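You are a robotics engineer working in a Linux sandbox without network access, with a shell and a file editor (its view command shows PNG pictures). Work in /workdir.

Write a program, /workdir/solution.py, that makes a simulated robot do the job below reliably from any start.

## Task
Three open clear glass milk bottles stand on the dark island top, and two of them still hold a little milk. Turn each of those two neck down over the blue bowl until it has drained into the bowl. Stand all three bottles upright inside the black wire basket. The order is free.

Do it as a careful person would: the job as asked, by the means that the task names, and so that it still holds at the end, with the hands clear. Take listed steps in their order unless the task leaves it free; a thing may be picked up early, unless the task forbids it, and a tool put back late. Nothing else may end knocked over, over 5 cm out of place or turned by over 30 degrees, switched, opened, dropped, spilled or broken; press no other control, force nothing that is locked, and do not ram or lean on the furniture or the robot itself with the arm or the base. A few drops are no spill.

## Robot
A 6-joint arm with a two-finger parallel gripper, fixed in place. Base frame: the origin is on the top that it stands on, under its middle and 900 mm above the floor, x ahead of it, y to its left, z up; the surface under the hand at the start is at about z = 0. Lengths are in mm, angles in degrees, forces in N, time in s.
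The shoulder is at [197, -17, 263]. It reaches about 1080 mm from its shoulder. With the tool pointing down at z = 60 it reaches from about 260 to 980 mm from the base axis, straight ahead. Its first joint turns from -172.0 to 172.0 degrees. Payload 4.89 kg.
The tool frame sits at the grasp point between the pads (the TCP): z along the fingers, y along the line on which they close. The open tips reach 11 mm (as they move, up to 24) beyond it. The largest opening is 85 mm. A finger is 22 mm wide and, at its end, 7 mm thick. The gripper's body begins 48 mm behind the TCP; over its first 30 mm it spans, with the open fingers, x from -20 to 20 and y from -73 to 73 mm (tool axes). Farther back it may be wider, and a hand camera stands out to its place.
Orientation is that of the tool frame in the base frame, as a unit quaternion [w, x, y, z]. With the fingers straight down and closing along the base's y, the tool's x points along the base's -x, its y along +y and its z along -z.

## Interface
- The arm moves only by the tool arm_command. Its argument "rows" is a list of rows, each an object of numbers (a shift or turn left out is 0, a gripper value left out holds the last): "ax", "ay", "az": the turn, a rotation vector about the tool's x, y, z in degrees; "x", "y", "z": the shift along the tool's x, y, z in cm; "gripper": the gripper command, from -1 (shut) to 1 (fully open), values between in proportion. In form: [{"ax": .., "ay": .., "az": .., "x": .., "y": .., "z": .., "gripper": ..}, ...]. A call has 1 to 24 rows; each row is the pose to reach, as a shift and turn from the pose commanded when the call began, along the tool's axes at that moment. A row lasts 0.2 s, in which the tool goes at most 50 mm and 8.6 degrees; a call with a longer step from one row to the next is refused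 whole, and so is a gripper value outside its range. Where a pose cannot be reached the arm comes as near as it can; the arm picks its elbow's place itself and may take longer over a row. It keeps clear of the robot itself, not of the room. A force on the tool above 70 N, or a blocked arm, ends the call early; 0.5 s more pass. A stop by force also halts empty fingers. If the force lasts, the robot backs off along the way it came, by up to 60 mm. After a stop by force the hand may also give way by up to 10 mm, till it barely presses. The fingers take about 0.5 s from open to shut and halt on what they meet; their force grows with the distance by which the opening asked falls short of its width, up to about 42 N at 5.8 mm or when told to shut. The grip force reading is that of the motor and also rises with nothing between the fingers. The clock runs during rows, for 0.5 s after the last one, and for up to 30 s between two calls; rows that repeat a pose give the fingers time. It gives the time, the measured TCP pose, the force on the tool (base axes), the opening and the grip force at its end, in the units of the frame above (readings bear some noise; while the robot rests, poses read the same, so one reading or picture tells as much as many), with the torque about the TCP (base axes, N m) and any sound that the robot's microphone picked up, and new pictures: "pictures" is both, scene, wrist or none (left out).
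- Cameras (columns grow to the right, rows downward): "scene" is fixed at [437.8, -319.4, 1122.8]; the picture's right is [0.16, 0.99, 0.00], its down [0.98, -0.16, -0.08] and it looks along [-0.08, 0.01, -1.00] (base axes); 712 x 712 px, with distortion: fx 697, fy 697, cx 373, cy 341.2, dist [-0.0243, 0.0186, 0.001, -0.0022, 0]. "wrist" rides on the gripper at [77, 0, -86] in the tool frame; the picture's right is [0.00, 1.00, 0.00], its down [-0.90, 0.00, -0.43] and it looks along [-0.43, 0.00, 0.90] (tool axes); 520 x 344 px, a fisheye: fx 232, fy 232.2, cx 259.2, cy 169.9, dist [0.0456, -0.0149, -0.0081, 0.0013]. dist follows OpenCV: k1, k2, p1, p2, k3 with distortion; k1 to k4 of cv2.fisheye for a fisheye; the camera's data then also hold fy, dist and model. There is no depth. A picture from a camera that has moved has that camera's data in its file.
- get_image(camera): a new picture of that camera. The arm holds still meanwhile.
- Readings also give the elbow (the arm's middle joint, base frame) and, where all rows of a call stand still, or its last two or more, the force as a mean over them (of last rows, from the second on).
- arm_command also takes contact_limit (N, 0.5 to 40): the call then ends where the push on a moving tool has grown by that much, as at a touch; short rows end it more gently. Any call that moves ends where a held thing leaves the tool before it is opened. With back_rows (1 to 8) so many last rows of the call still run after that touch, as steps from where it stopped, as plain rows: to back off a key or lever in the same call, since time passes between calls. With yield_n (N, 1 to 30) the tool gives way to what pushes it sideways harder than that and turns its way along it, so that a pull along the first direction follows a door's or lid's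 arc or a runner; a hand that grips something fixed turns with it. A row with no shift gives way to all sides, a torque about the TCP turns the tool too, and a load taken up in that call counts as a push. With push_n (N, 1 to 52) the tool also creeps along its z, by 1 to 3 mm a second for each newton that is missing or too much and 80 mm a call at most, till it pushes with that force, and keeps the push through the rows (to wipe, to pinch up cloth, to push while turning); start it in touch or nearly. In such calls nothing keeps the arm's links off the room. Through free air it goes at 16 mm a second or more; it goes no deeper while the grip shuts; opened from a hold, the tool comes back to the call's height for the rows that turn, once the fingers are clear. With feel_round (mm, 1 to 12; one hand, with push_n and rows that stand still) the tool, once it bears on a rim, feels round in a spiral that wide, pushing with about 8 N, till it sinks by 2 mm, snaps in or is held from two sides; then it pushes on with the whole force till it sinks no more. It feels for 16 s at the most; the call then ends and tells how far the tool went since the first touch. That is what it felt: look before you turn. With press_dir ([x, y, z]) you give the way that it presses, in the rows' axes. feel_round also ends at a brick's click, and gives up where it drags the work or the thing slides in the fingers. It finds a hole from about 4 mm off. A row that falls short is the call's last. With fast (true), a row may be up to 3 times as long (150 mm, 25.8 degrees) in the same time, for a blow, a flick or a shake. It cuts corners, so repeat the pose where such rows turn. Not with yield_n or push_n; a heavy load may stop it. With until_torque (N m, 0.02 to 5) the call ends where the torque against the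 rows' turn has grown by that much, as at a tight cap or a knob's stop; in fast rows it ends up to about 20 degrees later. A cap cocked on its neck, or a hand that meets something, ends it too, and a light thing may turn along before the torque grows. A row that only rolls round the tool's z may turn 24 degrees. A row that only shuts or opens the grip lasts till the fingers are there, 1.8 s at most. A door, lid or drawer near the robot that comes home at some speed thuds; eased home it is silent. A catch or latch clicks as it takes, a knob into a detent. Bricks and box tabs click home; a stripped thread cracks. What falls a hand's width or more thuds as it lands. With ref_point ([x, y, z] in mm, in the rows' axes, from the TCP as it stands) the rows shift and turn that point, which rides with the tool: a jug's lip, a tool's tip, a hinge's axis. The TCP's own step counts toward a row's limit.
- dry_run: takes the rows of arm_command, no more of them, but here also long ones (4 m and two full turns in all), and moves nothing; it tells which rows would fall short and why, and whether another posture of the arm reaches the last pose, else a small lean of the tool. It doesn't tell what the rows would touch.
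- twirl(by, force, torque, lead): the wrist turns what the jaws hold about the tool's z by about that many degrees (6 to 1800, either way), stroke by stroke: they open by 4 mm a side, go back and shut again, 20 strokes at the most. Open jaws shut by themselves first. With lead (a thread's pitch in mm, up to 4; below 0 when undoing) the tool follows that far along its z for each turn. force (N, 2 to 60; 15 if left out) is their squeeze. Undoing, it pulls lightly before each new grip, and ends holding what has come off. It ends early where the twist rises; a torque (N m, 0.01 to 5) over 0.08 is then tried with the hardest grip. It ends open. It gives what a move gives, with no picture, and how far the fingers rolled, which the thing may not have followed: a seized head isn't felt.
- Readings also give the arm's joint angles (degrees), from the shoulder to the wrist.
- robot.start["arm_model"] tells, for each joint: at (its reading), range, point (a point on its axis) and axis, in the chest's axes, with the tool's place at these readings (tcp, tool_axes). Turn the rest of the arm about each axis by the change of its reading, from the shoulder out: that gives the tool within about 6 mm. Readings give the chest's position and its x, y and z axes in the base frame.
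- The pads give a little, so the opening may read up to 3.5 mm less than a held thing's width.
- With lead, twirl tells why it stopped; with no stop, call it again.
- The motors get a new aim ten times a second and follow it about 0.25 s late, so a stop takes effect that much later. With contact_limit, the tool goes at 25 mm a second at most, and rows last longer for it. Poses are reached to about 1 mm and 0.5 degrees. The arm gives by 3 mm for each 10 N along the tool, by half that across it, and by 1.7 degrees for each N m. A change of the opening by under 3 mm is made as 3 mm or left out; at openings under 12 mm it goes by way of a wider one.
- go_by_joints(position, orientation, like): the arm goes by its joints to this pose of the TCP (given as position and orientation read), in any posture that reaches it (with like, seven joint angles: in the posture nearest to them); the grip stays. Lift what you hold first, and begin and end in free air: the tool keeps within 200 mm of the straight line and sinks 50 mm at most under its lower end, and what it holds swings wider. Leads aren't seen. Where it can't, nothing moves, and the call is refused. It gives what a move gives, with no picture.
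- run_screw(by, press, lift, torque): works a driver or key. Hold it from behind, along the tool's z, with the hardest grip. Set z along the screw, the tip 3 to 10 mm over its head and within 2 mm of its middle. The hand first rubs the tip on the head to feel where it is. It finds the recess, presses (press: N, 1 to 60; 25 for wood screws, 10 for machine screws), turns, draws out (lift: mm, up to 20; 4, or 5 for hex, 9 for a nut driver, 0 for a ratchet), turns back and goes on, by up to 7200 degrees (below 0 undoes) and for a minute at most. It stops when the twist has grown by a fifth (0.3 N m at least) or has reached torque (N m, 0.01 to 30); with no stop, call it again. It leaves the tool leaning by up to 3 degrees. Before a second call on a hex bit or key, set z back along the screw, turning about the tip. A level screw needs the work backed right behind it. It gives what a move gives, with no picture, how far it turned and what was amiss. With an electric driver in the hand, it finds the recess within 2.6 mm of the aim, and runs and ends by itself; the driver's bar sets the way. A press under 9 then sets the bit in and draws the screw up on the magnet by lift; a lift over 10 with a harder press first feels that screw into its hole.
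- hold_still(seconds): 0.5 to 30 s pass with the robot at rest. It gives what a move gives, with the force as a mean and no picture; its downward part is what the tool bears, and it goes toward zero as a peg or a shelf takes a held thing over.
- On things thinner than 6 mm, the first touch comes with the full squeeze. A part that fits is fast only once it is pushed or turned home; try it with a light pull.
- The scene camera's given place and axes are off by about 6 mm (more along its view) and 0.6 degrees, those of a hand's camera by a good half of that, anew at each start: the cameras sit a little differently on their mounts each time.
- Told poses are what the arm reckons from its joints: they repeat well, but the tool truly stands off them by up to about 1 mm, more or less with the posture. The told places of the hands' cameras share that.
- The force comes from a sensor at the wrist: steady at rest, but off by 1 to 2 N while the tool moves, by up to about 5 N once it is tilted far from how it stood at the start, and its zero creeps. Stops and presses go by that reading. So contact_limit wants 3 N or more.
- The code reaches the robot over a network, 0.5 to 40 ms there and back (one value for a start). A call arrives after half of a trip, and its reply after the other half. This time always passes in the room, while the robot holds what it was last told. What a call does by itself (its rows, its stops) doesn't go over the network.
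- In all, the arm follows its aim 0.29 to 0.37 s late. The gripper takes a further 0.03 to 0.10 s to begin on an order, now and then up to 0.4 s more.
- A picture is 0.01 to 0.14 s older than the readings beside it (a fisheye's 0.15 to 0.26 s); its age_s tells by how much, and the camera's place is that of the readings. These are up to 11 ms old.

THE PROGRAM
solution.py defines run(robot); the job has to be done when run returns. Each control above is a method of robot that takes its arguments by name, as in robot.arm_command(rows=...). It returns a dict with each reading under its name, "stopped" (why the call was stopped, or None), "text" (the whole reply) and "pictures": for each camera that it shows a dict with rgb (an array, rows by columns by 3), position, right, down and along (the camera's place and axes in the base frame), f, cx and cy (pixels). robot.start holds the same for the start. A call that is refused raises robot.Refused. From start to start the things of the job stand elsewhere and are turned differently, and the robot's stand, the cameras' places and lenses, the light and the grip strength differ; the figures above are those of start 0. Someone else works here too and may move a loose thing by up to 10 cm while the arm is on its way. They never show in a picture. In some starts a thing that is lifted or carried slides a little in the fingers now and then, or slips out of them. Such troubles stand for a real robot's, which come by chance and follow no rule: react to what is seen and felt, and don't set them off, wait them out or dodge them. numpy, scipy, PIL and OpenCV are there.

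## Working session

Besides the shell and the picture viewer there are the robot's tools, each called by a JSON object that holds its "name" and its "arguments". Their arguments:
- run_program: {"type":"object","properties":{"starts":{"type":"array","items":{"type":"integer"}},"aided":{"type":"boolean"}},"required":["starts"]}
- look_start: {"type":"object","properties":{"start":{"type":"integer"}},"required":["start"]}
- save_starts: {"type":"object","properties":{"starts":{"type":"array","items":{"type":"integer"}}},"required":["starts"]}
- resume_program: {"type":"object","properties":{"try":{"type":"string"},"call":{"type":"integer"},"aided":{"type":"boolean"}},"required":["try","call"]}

Start 0 reads:
clock: 0.0
position: [141.1, -430.7, 386.9]
orientation: [0.0, 0.0, 1.0, 0.0]
ft_force: [0.0, 0.0, 0.0]
moment: [0.0, 0.0, 0.0]
gripper_width: 85.2
finger_force: 0.2
joint angles: [-97.2, -9.7, 0.0, 107.4, 97.7, 90.0, -97.2]
elbow: [76.0, 70.0, 681.9]
chest position: [-0.1, -0.2, 263.1]
chest axes: [[1.0, 0.0, 0.0], [0.0, 1.0, 0.0], [0.0, 0.0, 1.0]]
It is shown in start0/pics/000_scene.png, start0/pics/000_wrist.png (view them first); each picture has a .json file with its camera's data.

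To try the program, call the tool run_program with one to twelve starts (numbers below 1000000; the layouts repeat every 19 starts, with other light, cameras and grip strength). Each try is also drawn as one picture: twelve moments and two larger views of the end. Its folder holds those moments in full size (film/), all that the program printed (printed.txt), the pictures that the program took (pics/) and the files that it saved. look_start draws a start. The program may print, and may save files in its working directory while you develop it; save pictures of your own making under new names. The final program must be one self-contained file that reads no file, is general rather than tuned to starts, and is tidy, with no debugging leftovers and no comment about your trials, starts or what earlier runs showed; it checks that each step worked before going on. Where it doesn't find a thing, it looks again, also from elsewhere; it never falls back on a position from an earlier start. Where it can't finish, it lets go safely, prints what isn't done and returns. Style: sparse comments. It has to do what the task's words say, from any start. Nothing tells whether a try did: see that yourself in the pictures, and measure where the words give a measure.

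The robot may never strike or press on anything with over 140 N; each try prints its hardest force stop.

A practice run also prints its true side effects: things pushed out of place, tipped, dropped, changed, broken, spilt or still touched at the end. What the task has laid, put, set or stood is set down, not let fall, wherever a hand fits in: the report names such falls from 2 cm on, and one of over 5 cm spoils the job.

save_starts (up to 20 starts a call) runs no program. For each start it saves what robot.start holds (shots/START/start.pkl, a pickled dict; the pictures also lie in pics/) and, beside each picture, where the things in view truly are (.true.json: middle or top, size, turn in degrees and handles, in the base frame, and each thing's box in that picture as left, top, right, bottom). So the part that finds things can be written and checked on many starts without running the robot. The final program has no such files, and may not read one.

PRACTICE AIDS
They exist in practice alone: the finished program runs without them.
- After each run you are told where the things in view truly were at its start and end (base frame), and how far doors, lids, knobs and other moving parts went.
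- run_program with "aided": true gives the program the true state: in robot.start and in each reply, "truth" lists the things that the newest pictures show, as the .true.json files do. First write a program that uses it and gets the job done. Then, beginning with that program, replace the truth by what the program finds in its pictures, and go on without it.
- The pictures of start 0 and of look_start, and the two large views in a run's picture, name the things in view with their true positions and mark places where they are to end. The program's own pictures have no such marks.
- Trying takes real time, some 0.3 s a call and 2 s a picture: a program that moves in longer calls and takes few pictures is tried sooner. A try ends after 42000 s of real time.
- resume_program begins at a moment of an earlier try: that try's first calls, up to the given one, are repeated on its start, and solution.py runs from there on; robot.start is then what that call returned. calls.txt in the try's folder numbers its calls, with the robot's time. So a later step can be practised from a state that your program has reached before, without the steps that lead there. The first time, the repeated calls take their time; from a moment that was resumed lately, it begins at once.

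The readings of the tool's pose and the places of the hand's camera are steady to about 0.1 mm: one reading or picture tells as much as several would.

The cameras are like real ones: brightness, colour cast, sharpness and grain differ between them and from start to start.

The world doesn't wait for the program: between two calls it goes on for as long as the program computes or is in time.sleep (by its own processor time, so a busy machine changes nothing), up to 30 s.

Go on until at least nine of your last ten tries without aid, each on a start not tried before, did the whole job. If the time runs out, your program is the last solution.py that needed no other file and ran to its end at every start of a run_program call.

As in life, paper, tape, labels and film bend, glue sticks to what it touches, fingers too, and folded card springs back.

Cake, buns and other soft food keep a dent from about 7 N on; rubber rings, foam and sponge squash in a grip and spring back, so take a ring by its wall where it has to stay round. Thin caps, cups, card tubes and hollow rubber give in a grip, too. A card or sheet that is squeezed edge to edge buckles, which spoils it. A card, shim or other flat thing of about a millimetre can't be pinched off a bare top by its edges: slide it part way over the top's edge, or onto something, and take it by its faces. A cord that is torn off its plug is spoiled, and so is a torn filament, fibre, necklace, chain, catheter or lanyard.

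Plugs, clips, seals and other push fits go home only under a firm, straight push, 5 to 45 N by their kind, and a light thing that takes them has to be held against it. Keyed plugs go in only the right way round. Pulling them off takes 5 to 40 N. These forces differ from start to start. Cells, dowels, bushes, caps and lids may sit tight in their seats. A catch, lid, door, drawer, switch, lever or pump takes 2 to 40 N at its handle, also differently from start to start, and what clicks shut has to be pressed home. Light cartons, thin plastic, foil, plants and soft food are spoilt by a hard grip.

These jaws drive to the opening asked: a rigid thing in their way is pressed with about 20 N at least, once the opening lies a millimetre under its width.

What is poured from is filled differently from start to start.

```bash
cd /workdir; ls -laR . | head -50; cat start0/pics/*.json; nproc; python3 -c "import cv2, scipy, numpy; print(cv2.__version__, scipy.__version__, numpy.__version__)"; pip list 2>/dev/null
```

```text
.:
total 16
drwxr-xr-x  4 agent agent 4096 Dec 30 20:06 .
drwxr-xr-x 22 root  root  4096 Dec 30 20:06 ..
drwxr-xr-x  2 agent agent 4096 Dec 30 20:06 pics
drwxr-xr-x  3 agent agent 4096 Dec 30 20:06 start0

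./pics:
total 8
drwxr-xr-x 2 agent agent 4096 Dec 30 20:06 .
drwxr-xr-x 4 agent agent 4096 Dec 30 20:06 ..

./start0:
total 12
drwxr-xr-x 3 agent agent 4096 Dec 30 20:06 .
drwxr-xr-x 4 agent agent 4096 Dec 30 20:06 ..
drwxr-xr-x 2 agent agent 4096 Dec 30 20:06 pics

./start0/pics:
total 1012
drwxr-xr-x 2 agent agent   4096 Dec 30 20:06 .
drwxr-xr-x 3 agent agent   4096 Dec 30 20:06 ..
-rw-r--r-- 1 agent agent    272 Jan  1  1970 000_scene.json
-rw-r--r-- 1 agent agent 720966 Jan  1  1970 000_scene.png
-rw-r--r-- 1 agent agent    267 Jan  1  1970 000_wrist.json
-rw-r--r-- 1 agent agent 291047 Jan  1  1970 000_wrist.png
{"position": [437.8, -319.4, 1122.8], "right": [0.1635, 0.9865, 0.0], "down": [0.9834, -0.163, -0.0794], "along": [-0.0783, 0.013, -0.9968], "f": 697.0, "cx": 373.0, "cy": 341.2, "fy": 697.0, "dist": [-0.0243, 0.0186, 0.001, -0.0022, 0], "model": "radial", "age_s": 0.014}{"position": [63.5, -430.4, 472.4], "right": [-0.0026, 1.0, 0.0013], "down": [0.9023, 0.0018, 0.431], "along": [0.431, 0.0022, -0.9023], "f": 232.0, "cx": 259.2, "cy": 169.9, "fy": 232.2, "dist": [0.0456, -0.0149, -0.0081, 0.0013], "model": "fisheye", "age_s": 0.204}2
4.12.0 1.16.1 2.3.5
```

View /workdir/start0/pics/000_scene.png

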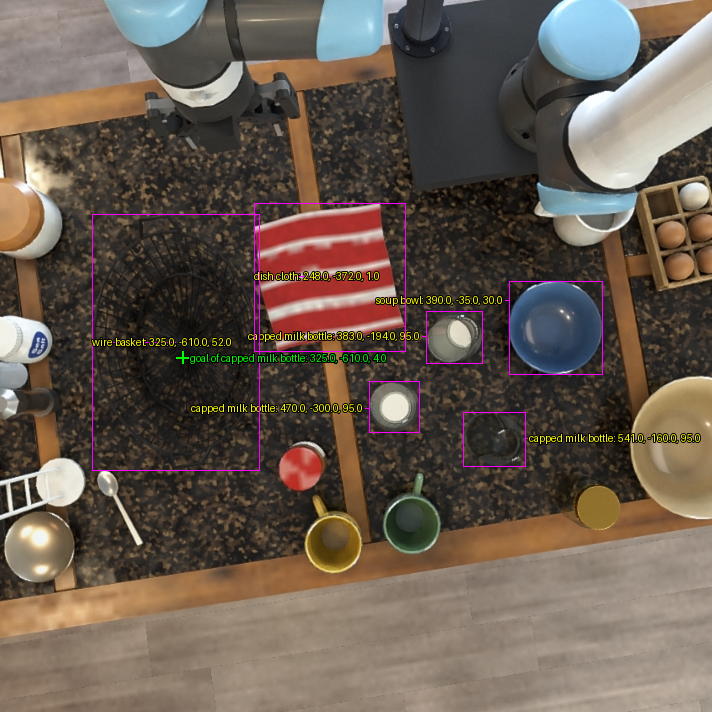

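View /workdir/start0/pics/000_wrist.png

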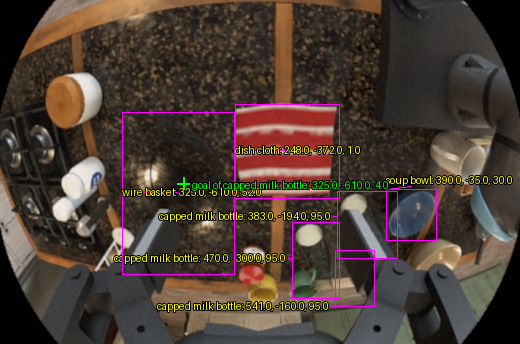

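{"name": "save_starts", "arguments": {"starts": [0,1,2,3,4,5,6,7,8,9,10,11,12,13,14,15,16,17,18]}}

```text
shots/0: start.pkl, pics/000_scene.true.json, pics/000_wrist.true.json
shots/1: start.pkl, pics/000_scene.true.json, pics/000_wrist.true.json
shots/2: start.pkl, pics/000_scene.true.json, pics/000_wrist.true.json
shots/3: start.pkl, pics/000_scene.true.json, pics/000_wrist.true.json
shots/4: start.pkl, pics/000_scene.true.json, pics/000_wrist.true.json
shots/5: start.pkl, pics/000_scene.true.json, pics/000_wrist.true.json
shots/6: start.pkl, pics/000_scene.true.json, pics/000_wrist.true.json
shots/7: start.pkl, pics/000_scene.true.json, pics/000_wrist.true.json
shots/8: start.pkl, pics/000_scene.true.json, pics/000_wrist.true.json
shots/9: start.pkl, pics/000_scene.true.json, pics/000_wrist.true.json
shots/10: start.pkl, pics/000_scene.true.json, pics/000_wrist.true.json
shots/11: start.pkl, pics/000_scene.true.json, pics/000_wrist.true.json
shots/12: start.pkl, pics/000_scene.true.json, pics/000_wrist.true.json
shots/13: start.pkl, pics/000_scene.true.json, pics/000_wrist.true.json
shots/14: start.pkl, pics/000_scene.true.json, pics/000_wrist.true.json
shots/15: start.pkl, pics/000_scene.true.json, pics/000_wrist.true.json
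shots/16: start.pkl, pics/000_scene.true.json, pics/000_wrist.true.json
shots/17: start.pkl, pics/000_scene.true.json, pics/000_wrist.true.json
shots/18: start.pkl, pics/000_scene.true.json, pics/000_wrist.true.json
```

```bash
cd /workdir; python3 -c "
import pkgutil; print(sorted(m.name for m in pkgutil.iter_modules() if 'site-packages' in str(m.module_finder)))"
python3 -c "
import pickle, json, numpy as np, cv2
ims=[]
for s in range(19):
    d=pickle.load(open(f'shots/{s}/start.pkl','rb'))
    t=json.load(open(f'shots/{s}/pics/000_scene.true.json'))['things']
    print(s,d['position'],d['orientation'],d['joint angles'],d['chest position'],'cam',d['pictures']['scene']['position'],d['pictures']['scene']['f'],d['pictures']['scene']['rgb'].shape, d['pictures']['wrist']['f'])
    for x in t:
        if 'centre' in x: print('    ',x['name'],x['centre'],x.get('size'),x.get('yaw'))
    ims.append(d['pictures']['scene']['rgb'][:,:,::-1])
for k in range(5):
    g=[cv2.resize(ims[min(18,4*k+i)],(712,712)) for i in range(4)]
    cv2.imwrite(f'm{k}.png',np.vstack([np.hstack(g[:2]),np.hstack(g[2:])]))
"
```

```text
['OpenGL', 'PIL', 'absl', 'etils', 'fsspec', 'glfw', 'importlib_resources', 'mujoco', 'numpy', 'scipy', 'typing_extensions', 'zipp']
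0 [141.1, -430.7, 386.9] [0.0, 0.0, 1.0, 0.0] [-97.2, -9.7, 0.0, 107.4, 97.7, 90.0, -97.2] [-0.1, -0.2, 263.1] cam [ 437.8 -319.4 1122.8] 697.0 (712, 712, 3) 232.0
     capped milk bottle [383.0, -194.0, 95.0] [74.0, 74.0, 190.0] -90.0
     soup bowl [390.0, -35.0, 30.0] [144.0, 137.0, 59.0] 106.0
     capped milk bottle [470.0, -300.0, 95.0] [74.0, 74.0, 190.0] -180.0
     capped milk bottle [541.0, -160.0, 95.0] [74.0, 74.0, 190.0] 82.0
     dish cloth [248.0, -372.0, 1.0] None None
     wire basket [325.0, -610.0, 52.0] [380.0, 233.0, 105.0] -180.0
1 [242.6, 384.7, 383.6] [0.0, -0.001, 1.0, 0.0] [46.3, -11.4, 0.0, 109.3, 97.9, 90.0, 46.2] [0.2, -0.0, 263.1] cam [ 419.8  139.1 1167.8] 553.7 (712, 712, 3) 232.0
     capped milk bottle [270.0, 184.0, 95.0] [74.0, 74.0, 190.0] 141.0
     soup bowl [205.0, 347.0, 30.0] [144.0, 137.0, 59.0] -135.0
     capped milk bottle [498.0, 139.0, 95.0] [74.0, 74.0, 190.0] 42.0
     capped milk bottle [454.0, 274.0, 95.0] [74.0, 74.0, 190.0] 48.0
     jar lid [452.0, 481.0, 99.0] [63.0, 62.0, 15.0] -135.0
     batter bowl [290.0, 559.0, 46.0] [210.0, 200.0, 91.0] -135.0
     egg [64.0, 393.0, 36.0] [43.0, 43.0, 56.0] -131.0
     milk jug [97.0, 208.0, 60.0] [139.0, 96.0, 120.0] -55.0
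     egg [30.0, 354.0, 36.0] [43.0, 43.0, 56.0] -131.0
     empty jar [452.0, 481.0, 52.0] [74.0, 74.0, 103.0] -135.0
     egg [25.0, 428.0, 36.0] [43.0, 43.0, 56.0] -131.0
     egg [-9.0, 388.0, 36.0] [43.0, 43.0, 56.0] -131.0
     small egg rack [11.0, 371.0, 18.0] [164.0, 112.0, 36.0] -131.0
2 [356.7, -271.7, 422.0] [0.0, 0.0, 1.0, 0.0] [-61.9, -15.4, 0.0, 106.7, 91.3, 90.0, -61.9] [0.1, -0.0, 263.1] cam [ 442.8 -196.8 1160.2] 770.2 (712, 712, 3) 232.0
     capped milk bottle [381.0, -118.0, 95.0] [74.0, 74.0, 190.0] -177.0
     soup bowl [397.0, 15.0, 30.0] [144.0, 137.0, 59.0] -85.0
     capped milk bottle [409.0, -353.0, 95.0] [74.0, 74.0, 190.0] -3.0
     capped milk bottle [569.0, -180.0, 95.0] [74.0, 74.0, 190.0] -174.0
     dish cloth [248.0, -372.0, 1.0] None None
3 [423.5, -407.0, 378.4] [-0.001, 0.0, 1.0, 0.0] [-62.4, 5.8, 0.0, 93.8, 99.5, 90.0, -62.4] [0.2, 0.0, 263.0] cam [ 554.5 -291.7 1145.9] 707.9 (712, 712, 3) 232.0
     capped milk bottle [346.0, -218.0, 95.0] [74.0, 74.0, 190.0] -2.0
     soup bowl [381.0, -21.0, 30.0] [144.0, 137.0, 59.0] -84.0
     capped milk bottle [406.0, -309.0, 95.0] [74.0, 74.0, 190.0] 89.0
     capped milk bottle [657.0, -136.0, 95.0] [74.0, 74.0, 190.0] -175.0
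     preserve jar [540.0, -450.0, 46.0] [68.0, 68.0, 92.0] -110.0
     wire basket [325.0, -610.0, 52.0] [380.0, 233.0, 105.0] -180.0
     breakfast cup [643.0, -424.0, 33.0] [120.0, 82.0, 66.0] -165.0
     dish cloth [248.0, -372.0, 1.0] None None
     breakfast cup [634.0, -294.0, 33.0] [120.0, 82.0, 66.0] 160.0
4 [574.2, -83.5, 421.9] [0.0, 0.0, 1.0, 0.0] [-24.1, 1.7, 0.0, 91.9, 93.6, 90.0, -24.1] [0.2, 0.0, 262.9] cam [ 439.7 -518.9 1120.8] 738.5 (712, 712, 3) 232.0
     capped milk bottle [568.0, -66.0, 95.0] [74.0, 74.0, 190.0] -90.0
     soup bowl [416.0, -195.0, 30.0] [144.0, 137.0, 59.0] 61.0
     capped milk bottle [427.0, -400.0, 95.0] [74.0, 74.0, 190.0] -177.0
     capped milk bottle [591.0, -181.0, 95.0] [74.0, 74.0, 190.0] -180.0
     jar lid [660.0, -80.0, 99.0] [63.0, 62.0, 15.0] -180.0
     empty jar [660.0, -80.0, 52.0] [74.0, 74.0, 103.0] -180.0
     batter bowl [600.0, 90.0, 46.0] [210.0, 200.0, 91.0] -180.0
5 [391.8, -290.3, 400.2] [0.0, 0.0, 1.0, 0.0] [-58.9, -9.4, 0.0, 105.3, 95.8, 90.0, -58.9] [0.0, -0.2, 263.1] cam [ 427.3 -278.3 1159.7] 750.7 (712, 712, 3) 232.0
     capped milk bottle [400.0, -200.0, 95.0] [74.0, 74.0, 190.0] -180.0
     soup bowl [381.0, -30.0, 30.0] [144.0, 137.0, 59.0] 4.0
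     capped milk bottle [470.0, -350.0, 95.0] [74.0, 74.0, 190.0] -180.0
     capped milk bottle [513.0, -123.0, 95.0] [74.0, 74.0, 190.0] 9.0
     preserve jar [540.0, -500.0, 46.0] [68.0, 68.0, 92.0] -110.0
     dish cloth [248.0, -422.0, 1.0] None None
6 [504.5, -116.3, 333.9] [0.001, 0.0, 1.0, 0.0] [-31.6, -5.0, 0.0, 111.4, 106.5, 90.0, -31.7] [-0.2, 0.2, 263.1] cam [ 613.9  -18.4 1065.2] 553.8 (712, 712, 3) 232.0
     capped milk bottle [400.0, -100.0, 95.0] [74.0, 74.0, 190.0] -180.0
     soup bowl [390.0, 100.0, 30.0] [144.0, 137.0, 59.0] -180.0
     capped milk bottle [470.0, -250.0, 95.0] [74.0, 74.0, 190.0] -180.0
     capped milk bottle [494.0, -31.0, 95.0] [74.0, 74.0, 190.0] -100.0
     jar lid [660.0, 20.0, 99.0] [63.0, 62.0, 15.0] -180.0
     empty jar [660.0, 20.0, 52.0] [74.0, 74.0, 103.0] -180.0
     breakfast cup [634.0, -244.0, 33.0] [120.0, 82.0, 66.0] 160.0
     preserve jar [540.0, -400.0, 46.0] [68.0, 68.0, 92.0] -110.0
     breakfast cup [643.0, -374.0, 33.0] [120.0, 82.0, 66.0] -165.0
     batter bowl [600.0, 190.0, 46.0] [210.0, 200.0, 91.0] -180.0
7 [394.0, -271.1, 334.8] [0.0, 0.0, 1.0, 0.0] [-57.2, -9.3, 0.0, 114.9, 105.6, 90.0, -57.2] [-0.1, 0.0, 262.8] cam [ 555.2 -105.  1124.2] 531.0 (712, 712, 3) 232.0
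     capped milk bottle [455.0, -68.0, 95.0] [74.0, 74.0, 190.0] -6.0
     soup bowl [390.0, 100.0, 30.0] [144.0, 137.0, 59.0] -180.0
     capped milk bottle [492.0, -237.0, 95.0] [74.0, 74.0, 190.0] 5.0
     capped milk bottle [581.0, -86.0, 95.0] [74.0, 74.0, 190.0] -176.0
     preserve jar [540.0, -400.0, 46.0] [68.0, 68.0, 92.0] -110.0
     dish cloth [248.0, -322.0, 1.0] None None
     breakfast cup [634.0, -244.0, 33.0] [120.0, 82.0, 66.0] 160.0
     breakfast cup [643.0, -374.0, 33.0] [120.0, 82.0, 66.0] -165.0
     wire basket [325.0, -560.0, 52.0] [380.0, 233.0, 105.0] -180.0
8 [265.0, -438.7, 420.7] [0.0, 0.0, 1.0, 0.0] [-81.0, -3.5, 0.0, 97.1, 93.6, 90.0, -81.0] [0.0, 0.2, 263.1] cam [ 431.7 -202.2 1187.9] 786.4 (712, 712, 3) 232.0
     capped milk bottle [558.0, -136.0, 95.0] [74.0, 74.0, 190.0] 97.0
     soup bowl [390.0, 50.0, 30.0] [144.0, 137.0, 59.0] -180.0
     capped milk bottle [403.0, -385.0, 95.0] [74.0, 74.0, 190.0] -3.0
     capped milk bottle [527.0, -39.0, 95.0] [74.0, 74.0, 190.0] 0.0
     dish cloth [248.0, -372.0, 1.0] None None
9 [453.2, 73.8, 343.5] [-0.001, 0.001, 1.0, 0.0] [-8.9, -14.2, 0.0, 117.4, 103.1, 90.0, -8.8] [-0.0, -0.1, 263.1] cam [ 565.1 -208.9 1169.2] 508.8 (712, 712, 3) 232.0
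     capped milk bottle [549.0, -45.0, 95.0] [74.0, 74.0, 190.0] 175.0
     soup bowl [390.0, 50.0, 30.0] [144.0, 137.0, 59.0] 180.0
     capped milk bottle [420.0, -322.0, 95.0] [74.0, 74.0, 190.0] 91.0
     capped milk bottle [635.0, -161.0, 95.0] [74.0, 74.0, 190.0] -88.0
     jar lid [660.0, -30.0, 99.0] [63.0, 62.0, 15.0] 180.0
     batter bowl [600.0, 140.0, 46.0] [210.0, 200.0, 91.0] 180.0
     egg [324.0, 183.0, 36.0] [43.0, 43.0, 56.0] -176.0
     egg [320.0, 234.0, 36.0] [43.0, 43.0, 56.0] -176.0
     egg [272.0, 179.0, 36.0] [43.0, 43.0, 56.0] -176.0
     milk jug [216.0, 28.0, 60.0] [139.0, 96.0, 120.0] -100.0
     empty jar [660.0, -30.0, 52.0] [74.0, 74.0, 103.0] 180.0
     egg [268.0, 231.0, 36.0] [43.0, 43.0, 56.0] -176.0
     small egg rack [270.0, 205.0, 18.0] [164.0, 112.0, 36.0] -176.0
     egg [216.0, 227.0, 36.0] [43.0, 43.0, 56.0] -176.0
10 [545.2, -136.1, 394.0] [-0.001, 0.0, 1.0, -0.001] [-31.0, -0.3, 0.0, 98.0, 97.6, 90.1, -31.1] [0.1, 0.0, 263.2] cam [ 313.9    7.7 1121.8] 683.7 (712, 712, 3) 232.0
     capped milk bottle [420.0, -144.0, 95.0] [74.0, 74.0, 190.0] 80.0
     soup bowl [390.0, 100.0, 30.0] [144.0, 137.0, 59.0] -180.0
     capped milk bottle [480.0, -282.0, 95.0] [74.0, 74.0, 190.0] 81.0
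     capped milk bottle [530.0, -80.0, 95.0] [74.0, 74.0, 190.0] -180.0
     jar lid [660.0, 20.0, 99.0] [63.0, 62.0, 15.0] -180.0
     breakfast cup [634.0, -244.0, 33.0] [120.0, 82.0, 66.0] 160.0
     empty jar [660.0, 20.0, 52.0] [74.0, 74.0, 103.0] -180.0
     preserve jar [540.0, -400.0, 46.0] [68.0, 68.0, 92.0] -110.0
     breakfast cup [643.0, -374.0, 33.0] [120.0, 82.0, 66.0] -165.0
11 [616.6, 177.6, 358.0] [0.0, 0.0, 1.0, 0.0] [4.4, 11.5, 0.0, 90.2, 101.7, 90.0, 4.4] [0.0, -0.1, 263.1] cam [ 597.3 -199.2 1151.1] 738.0 (712, 712, 3) 232.0
     capped milk bottle [375.0, -85.0, 95.0] [74.0, 74.0, 190.0] -89.0
     soup bowl [390.0, 50.0, 30.0] [144.0, 137.0, 59.0] -180.0
     capped milk bottle [421.0, -340.0, 95.0] [74.0, 74.0, 190.0] 2.0
     capped milk bottle [581.0, -136.0, 95.0] [74.0, 74.0, 190.0] -5.0
     batter bowl [600.0, 140.0, 46.0] [210.0, 200.0, 91.0] -180.0
     jar lid [660.0, -30.0, 99.0] [63.0, 62.0, 15.0] -180.0
     empty jar [660.0, -30.0, 52.0] [74.0, 74.0, 103.0] -180.0
     egg [324.0, 183.0, 36.0] [43.0, 43.0, 56.0] -176.0
     egg [320.0, 235.0, 36.0] [43.0, 43.0, 56.0] -176.0
12 [416.1, -350.5, 389.1] [0.0, 0.0, 1.0, 0.0] [-60.1, -0.9, 0.0, 99.2, 98.4, 90.0, -60.1] [-0.2, 0.0, 263.1] cam [ 482.  -200.5 1149.7] 731.8 (712, 712, 3) 232.0
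     capped milk bottle [363.0, -219.0, 95.0] [74.0, 74.0, 190.0] 175.0
     soup bowl [390.0, 50.0, 30.0] [144.0, 137.0, 59.0] -180.0
     capped milk bottle [439.0, -356.0, 95.0] [74.0, 74.0, 190.0] 8.0
     capped milk bottle [540.0, -88.0, 95.0] [74.0, 74.0, 190.0] 179.0
     preserve jar [540.0, -450.0, 46.0] [68.0, 68.0, 92.0] -110.0
     dish cloth [248.0, -372.0, 1.0] None None
     breakfast cup [634.0, -294.0, 33.0] [120.0, 82.0, 66.0] 160.0
     breakfast cup [643.0, -424.0, 33.0] [120.0, 82.0, 66.0] -165.0
13 [463.0, -386.1, 386.8] [0.0, -0.001, 1.0, 0.0] [-57.7, 7.3, 0.0, 90.9, 98.2, 90.0, -57.8] [0.0, -0.1, 262.9] cam [ 458.5 -179.6 1150.6] 791.6 (712, 712, 3) 232.0
     capped milk bottle [307.0, -210.0, 95.0] [74.0, 74.0, 190.0] 3.0
     soup bowl [367.0, 50.0, 30.0] [144.0, 137.0, 59.0] -175.0
     capped milk bottle [501.0, -314.0, 95.0] [74.0, 74.0, 190.0] -99.0
     capped milk bottle [530.0, -130.0, 95.0] [74.0, 74.0, 190.0] -180.0
     preserve jar [540.0, -450.0, 46.0] [68.0, 68.0, 92.0] -110.0
     breakfast cup [643.0, -424.0, 33.0] [120.0, 82.0, 66.0] -165.0
     breakfast cup [634.0, -294.0, 33.0] [120.0, 82.0, 66.0] 160.0
     dish cloth [248.0, -372.0, 1.0] None None
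     wire basket [325.0, -610.0, 52.0] [380.0, 233.0, 105.0] -180.0
14 [523.2, -93.1, 416.7] [0.0, -0.001, 1.0, 0.001] [-27.9, -5.1, 0.0, 99.2, 94.0, 89.9, -28.0] [0.1, 0.2, 263.2] cam [ 818.5 -189.1 1438.5] 905.8 (712, 712, 3) 232.0
     capped milk bottle [316.0, -98.0, 95.0] [74.0, 74.0, 190.0] 2.0
     soup bowl [396.0, 61.0, 30.0] [144.0, 137.0, 59.0] 82.0
     capped milk bottle [416.0, -112.0, 95.0] [74.0, 74.0, 190.0] -1.0
     capped milk bottle [691.0, -103.0, 95.0] [74.0, 74.0, 190.0] -178.0
     jar lid [660.0, 20.0, 99.0] [63.0, 62.0, 15.0] -180.0
     empty jar [660.0, 20.0, 52.0] [74.0, 74.0, 103.0] -180.0
     breakfast cup [634.0, -244.0, 33.0] [120.0, 82.0, 66.0] 160.0
15 [369.9, -465.7, 380.9] [0.0, 0.0, 1.0, 0.0] [-70.2, 7.6, 0.0, 91.5, 99.0, 90.0, -70.2] [0.1, -0.1, 263.0] cam [ 284.2  -83.6 1128.3] 953.3 (712, 712, 3) 232.0
     capped milk bottle [348.0, -71.0, 95.0] [74.0, 74.0, 190.0] 96.0
     soup bowl [390.0, 50.0, 30.0] [144.0, 137.0, 59.0] -180.0
     capped milk bottle [489.0, -247.0, 95.0] [74.0, 74.0, 190.0] -91.0
     capped milk bottle [485.0, -70.0, 95.0] [74.0, 74.0, 190.0] -2.0
     preserve jar [540.0, -450.0, 46.0] [68.0, 68.0, 92.0] -110.0
     wire basket [325.0, -610.0, 52.0] [380.0, 233.0, 105.0] -180.0
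     dish cloth [248.0, -372.0, 1.0] None None
16 [397.5, -338.0, 361.9] [0.0, 0.0, 1.0, 0.0] [-61.4, -3.3, 0.0, 105.6, 102.3, 90.0, -61.4] [0.0, 0.2, 263.0] cam [ 553.4   32.  1173.7] 543.8 (712, 712, 3) 232.0
     capped milk bottle [441.0, -78.0, 95.0] [74.0, 74.0, 190.0] 46.0
     soup bowl [400.0, 136.0, 30.0] [144.0, 137.0, 59.0] -45.0
     capped milk bottle [710.0, -56.0, 95.0] [74.0, 74.0, 190.0] 136.0
     capped milk bottle [703.0, 236.0, 95.0] [74.0, 74.0, 190.0] -128.0
     dish cloth [580.0, -229.0, 1.0] None None
17 [298.2, -554.0, 347.9] [0.0, 0.0, 1.0, 0.001] [-79.6, 14.4, 0.0, 88.1, 102.4, 90.0, -79.5] [0.1, 0.1, 262.9] cam [ 403.6 -175.6 1168. ] 564.8 (712, 712, 3) 232.0
     capped milk bottle [372.0, -165.0, 95.0] [74.0, 74.0, 190.0] -86.0
     soup bowl [390.0, 0.0, 30.0] [144.0, 137.0, 59.0] -180.0
     capped milk bottle [472.0, -322.0, 95.0] [74.0, 74.0, 190.0] 0.0
     capped milk bottle [627.0, -175.0, 95.0] [74.0, 74.0, 190.0] 6.0
     wire basket [325.0, -660.0, 52.0] [380.0, 233.0, 105.0] -180.0
     dish cloth [248.0, -422.0, 1.0] None None
     preserve jar [540.0, -500.0, 46.0] [68.0, 68.0, 92.0] -110.0
     pepper mill top [381.0, -900.0, 118.0] None None
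     salt jar lid [281.0, -910.0, 99.0] [60.0, 59.0, 15.0] 155.0
     salt shaker lid [331.0, -945.0, 130.0] [48.0, 48.0, 40.0] -180.0
18 [469.0, -288.0, 381.8] [0.0, 0.0, 1.0, 0.0] [-50.7, -0.7, 0.0, 100.1, 99.5, 90.0, -50.7] [0.1, -0.1, 263.1] cam [ 518.5   42.5 1205.7] 642.2 (712, 712, 3) 232.0
     capped milk bottle [380.0, -154.0, 95.0] [74.0, 74.0, 190.0] 51.0
     soup bowl [394.0, 156.0, 30.0] [144.0, 137.0, 59.0] 157.0
     capped milk bottle [677.0, -11.0, 95.0] [74.0, 74.0, 190.0] -143.0
     capped milk bottle [610.0, 161.0, 95.0] [74.0, 74.0, 190.0] 134.0
     dish cloth [580.0, -229.0, 1.0] None None
```

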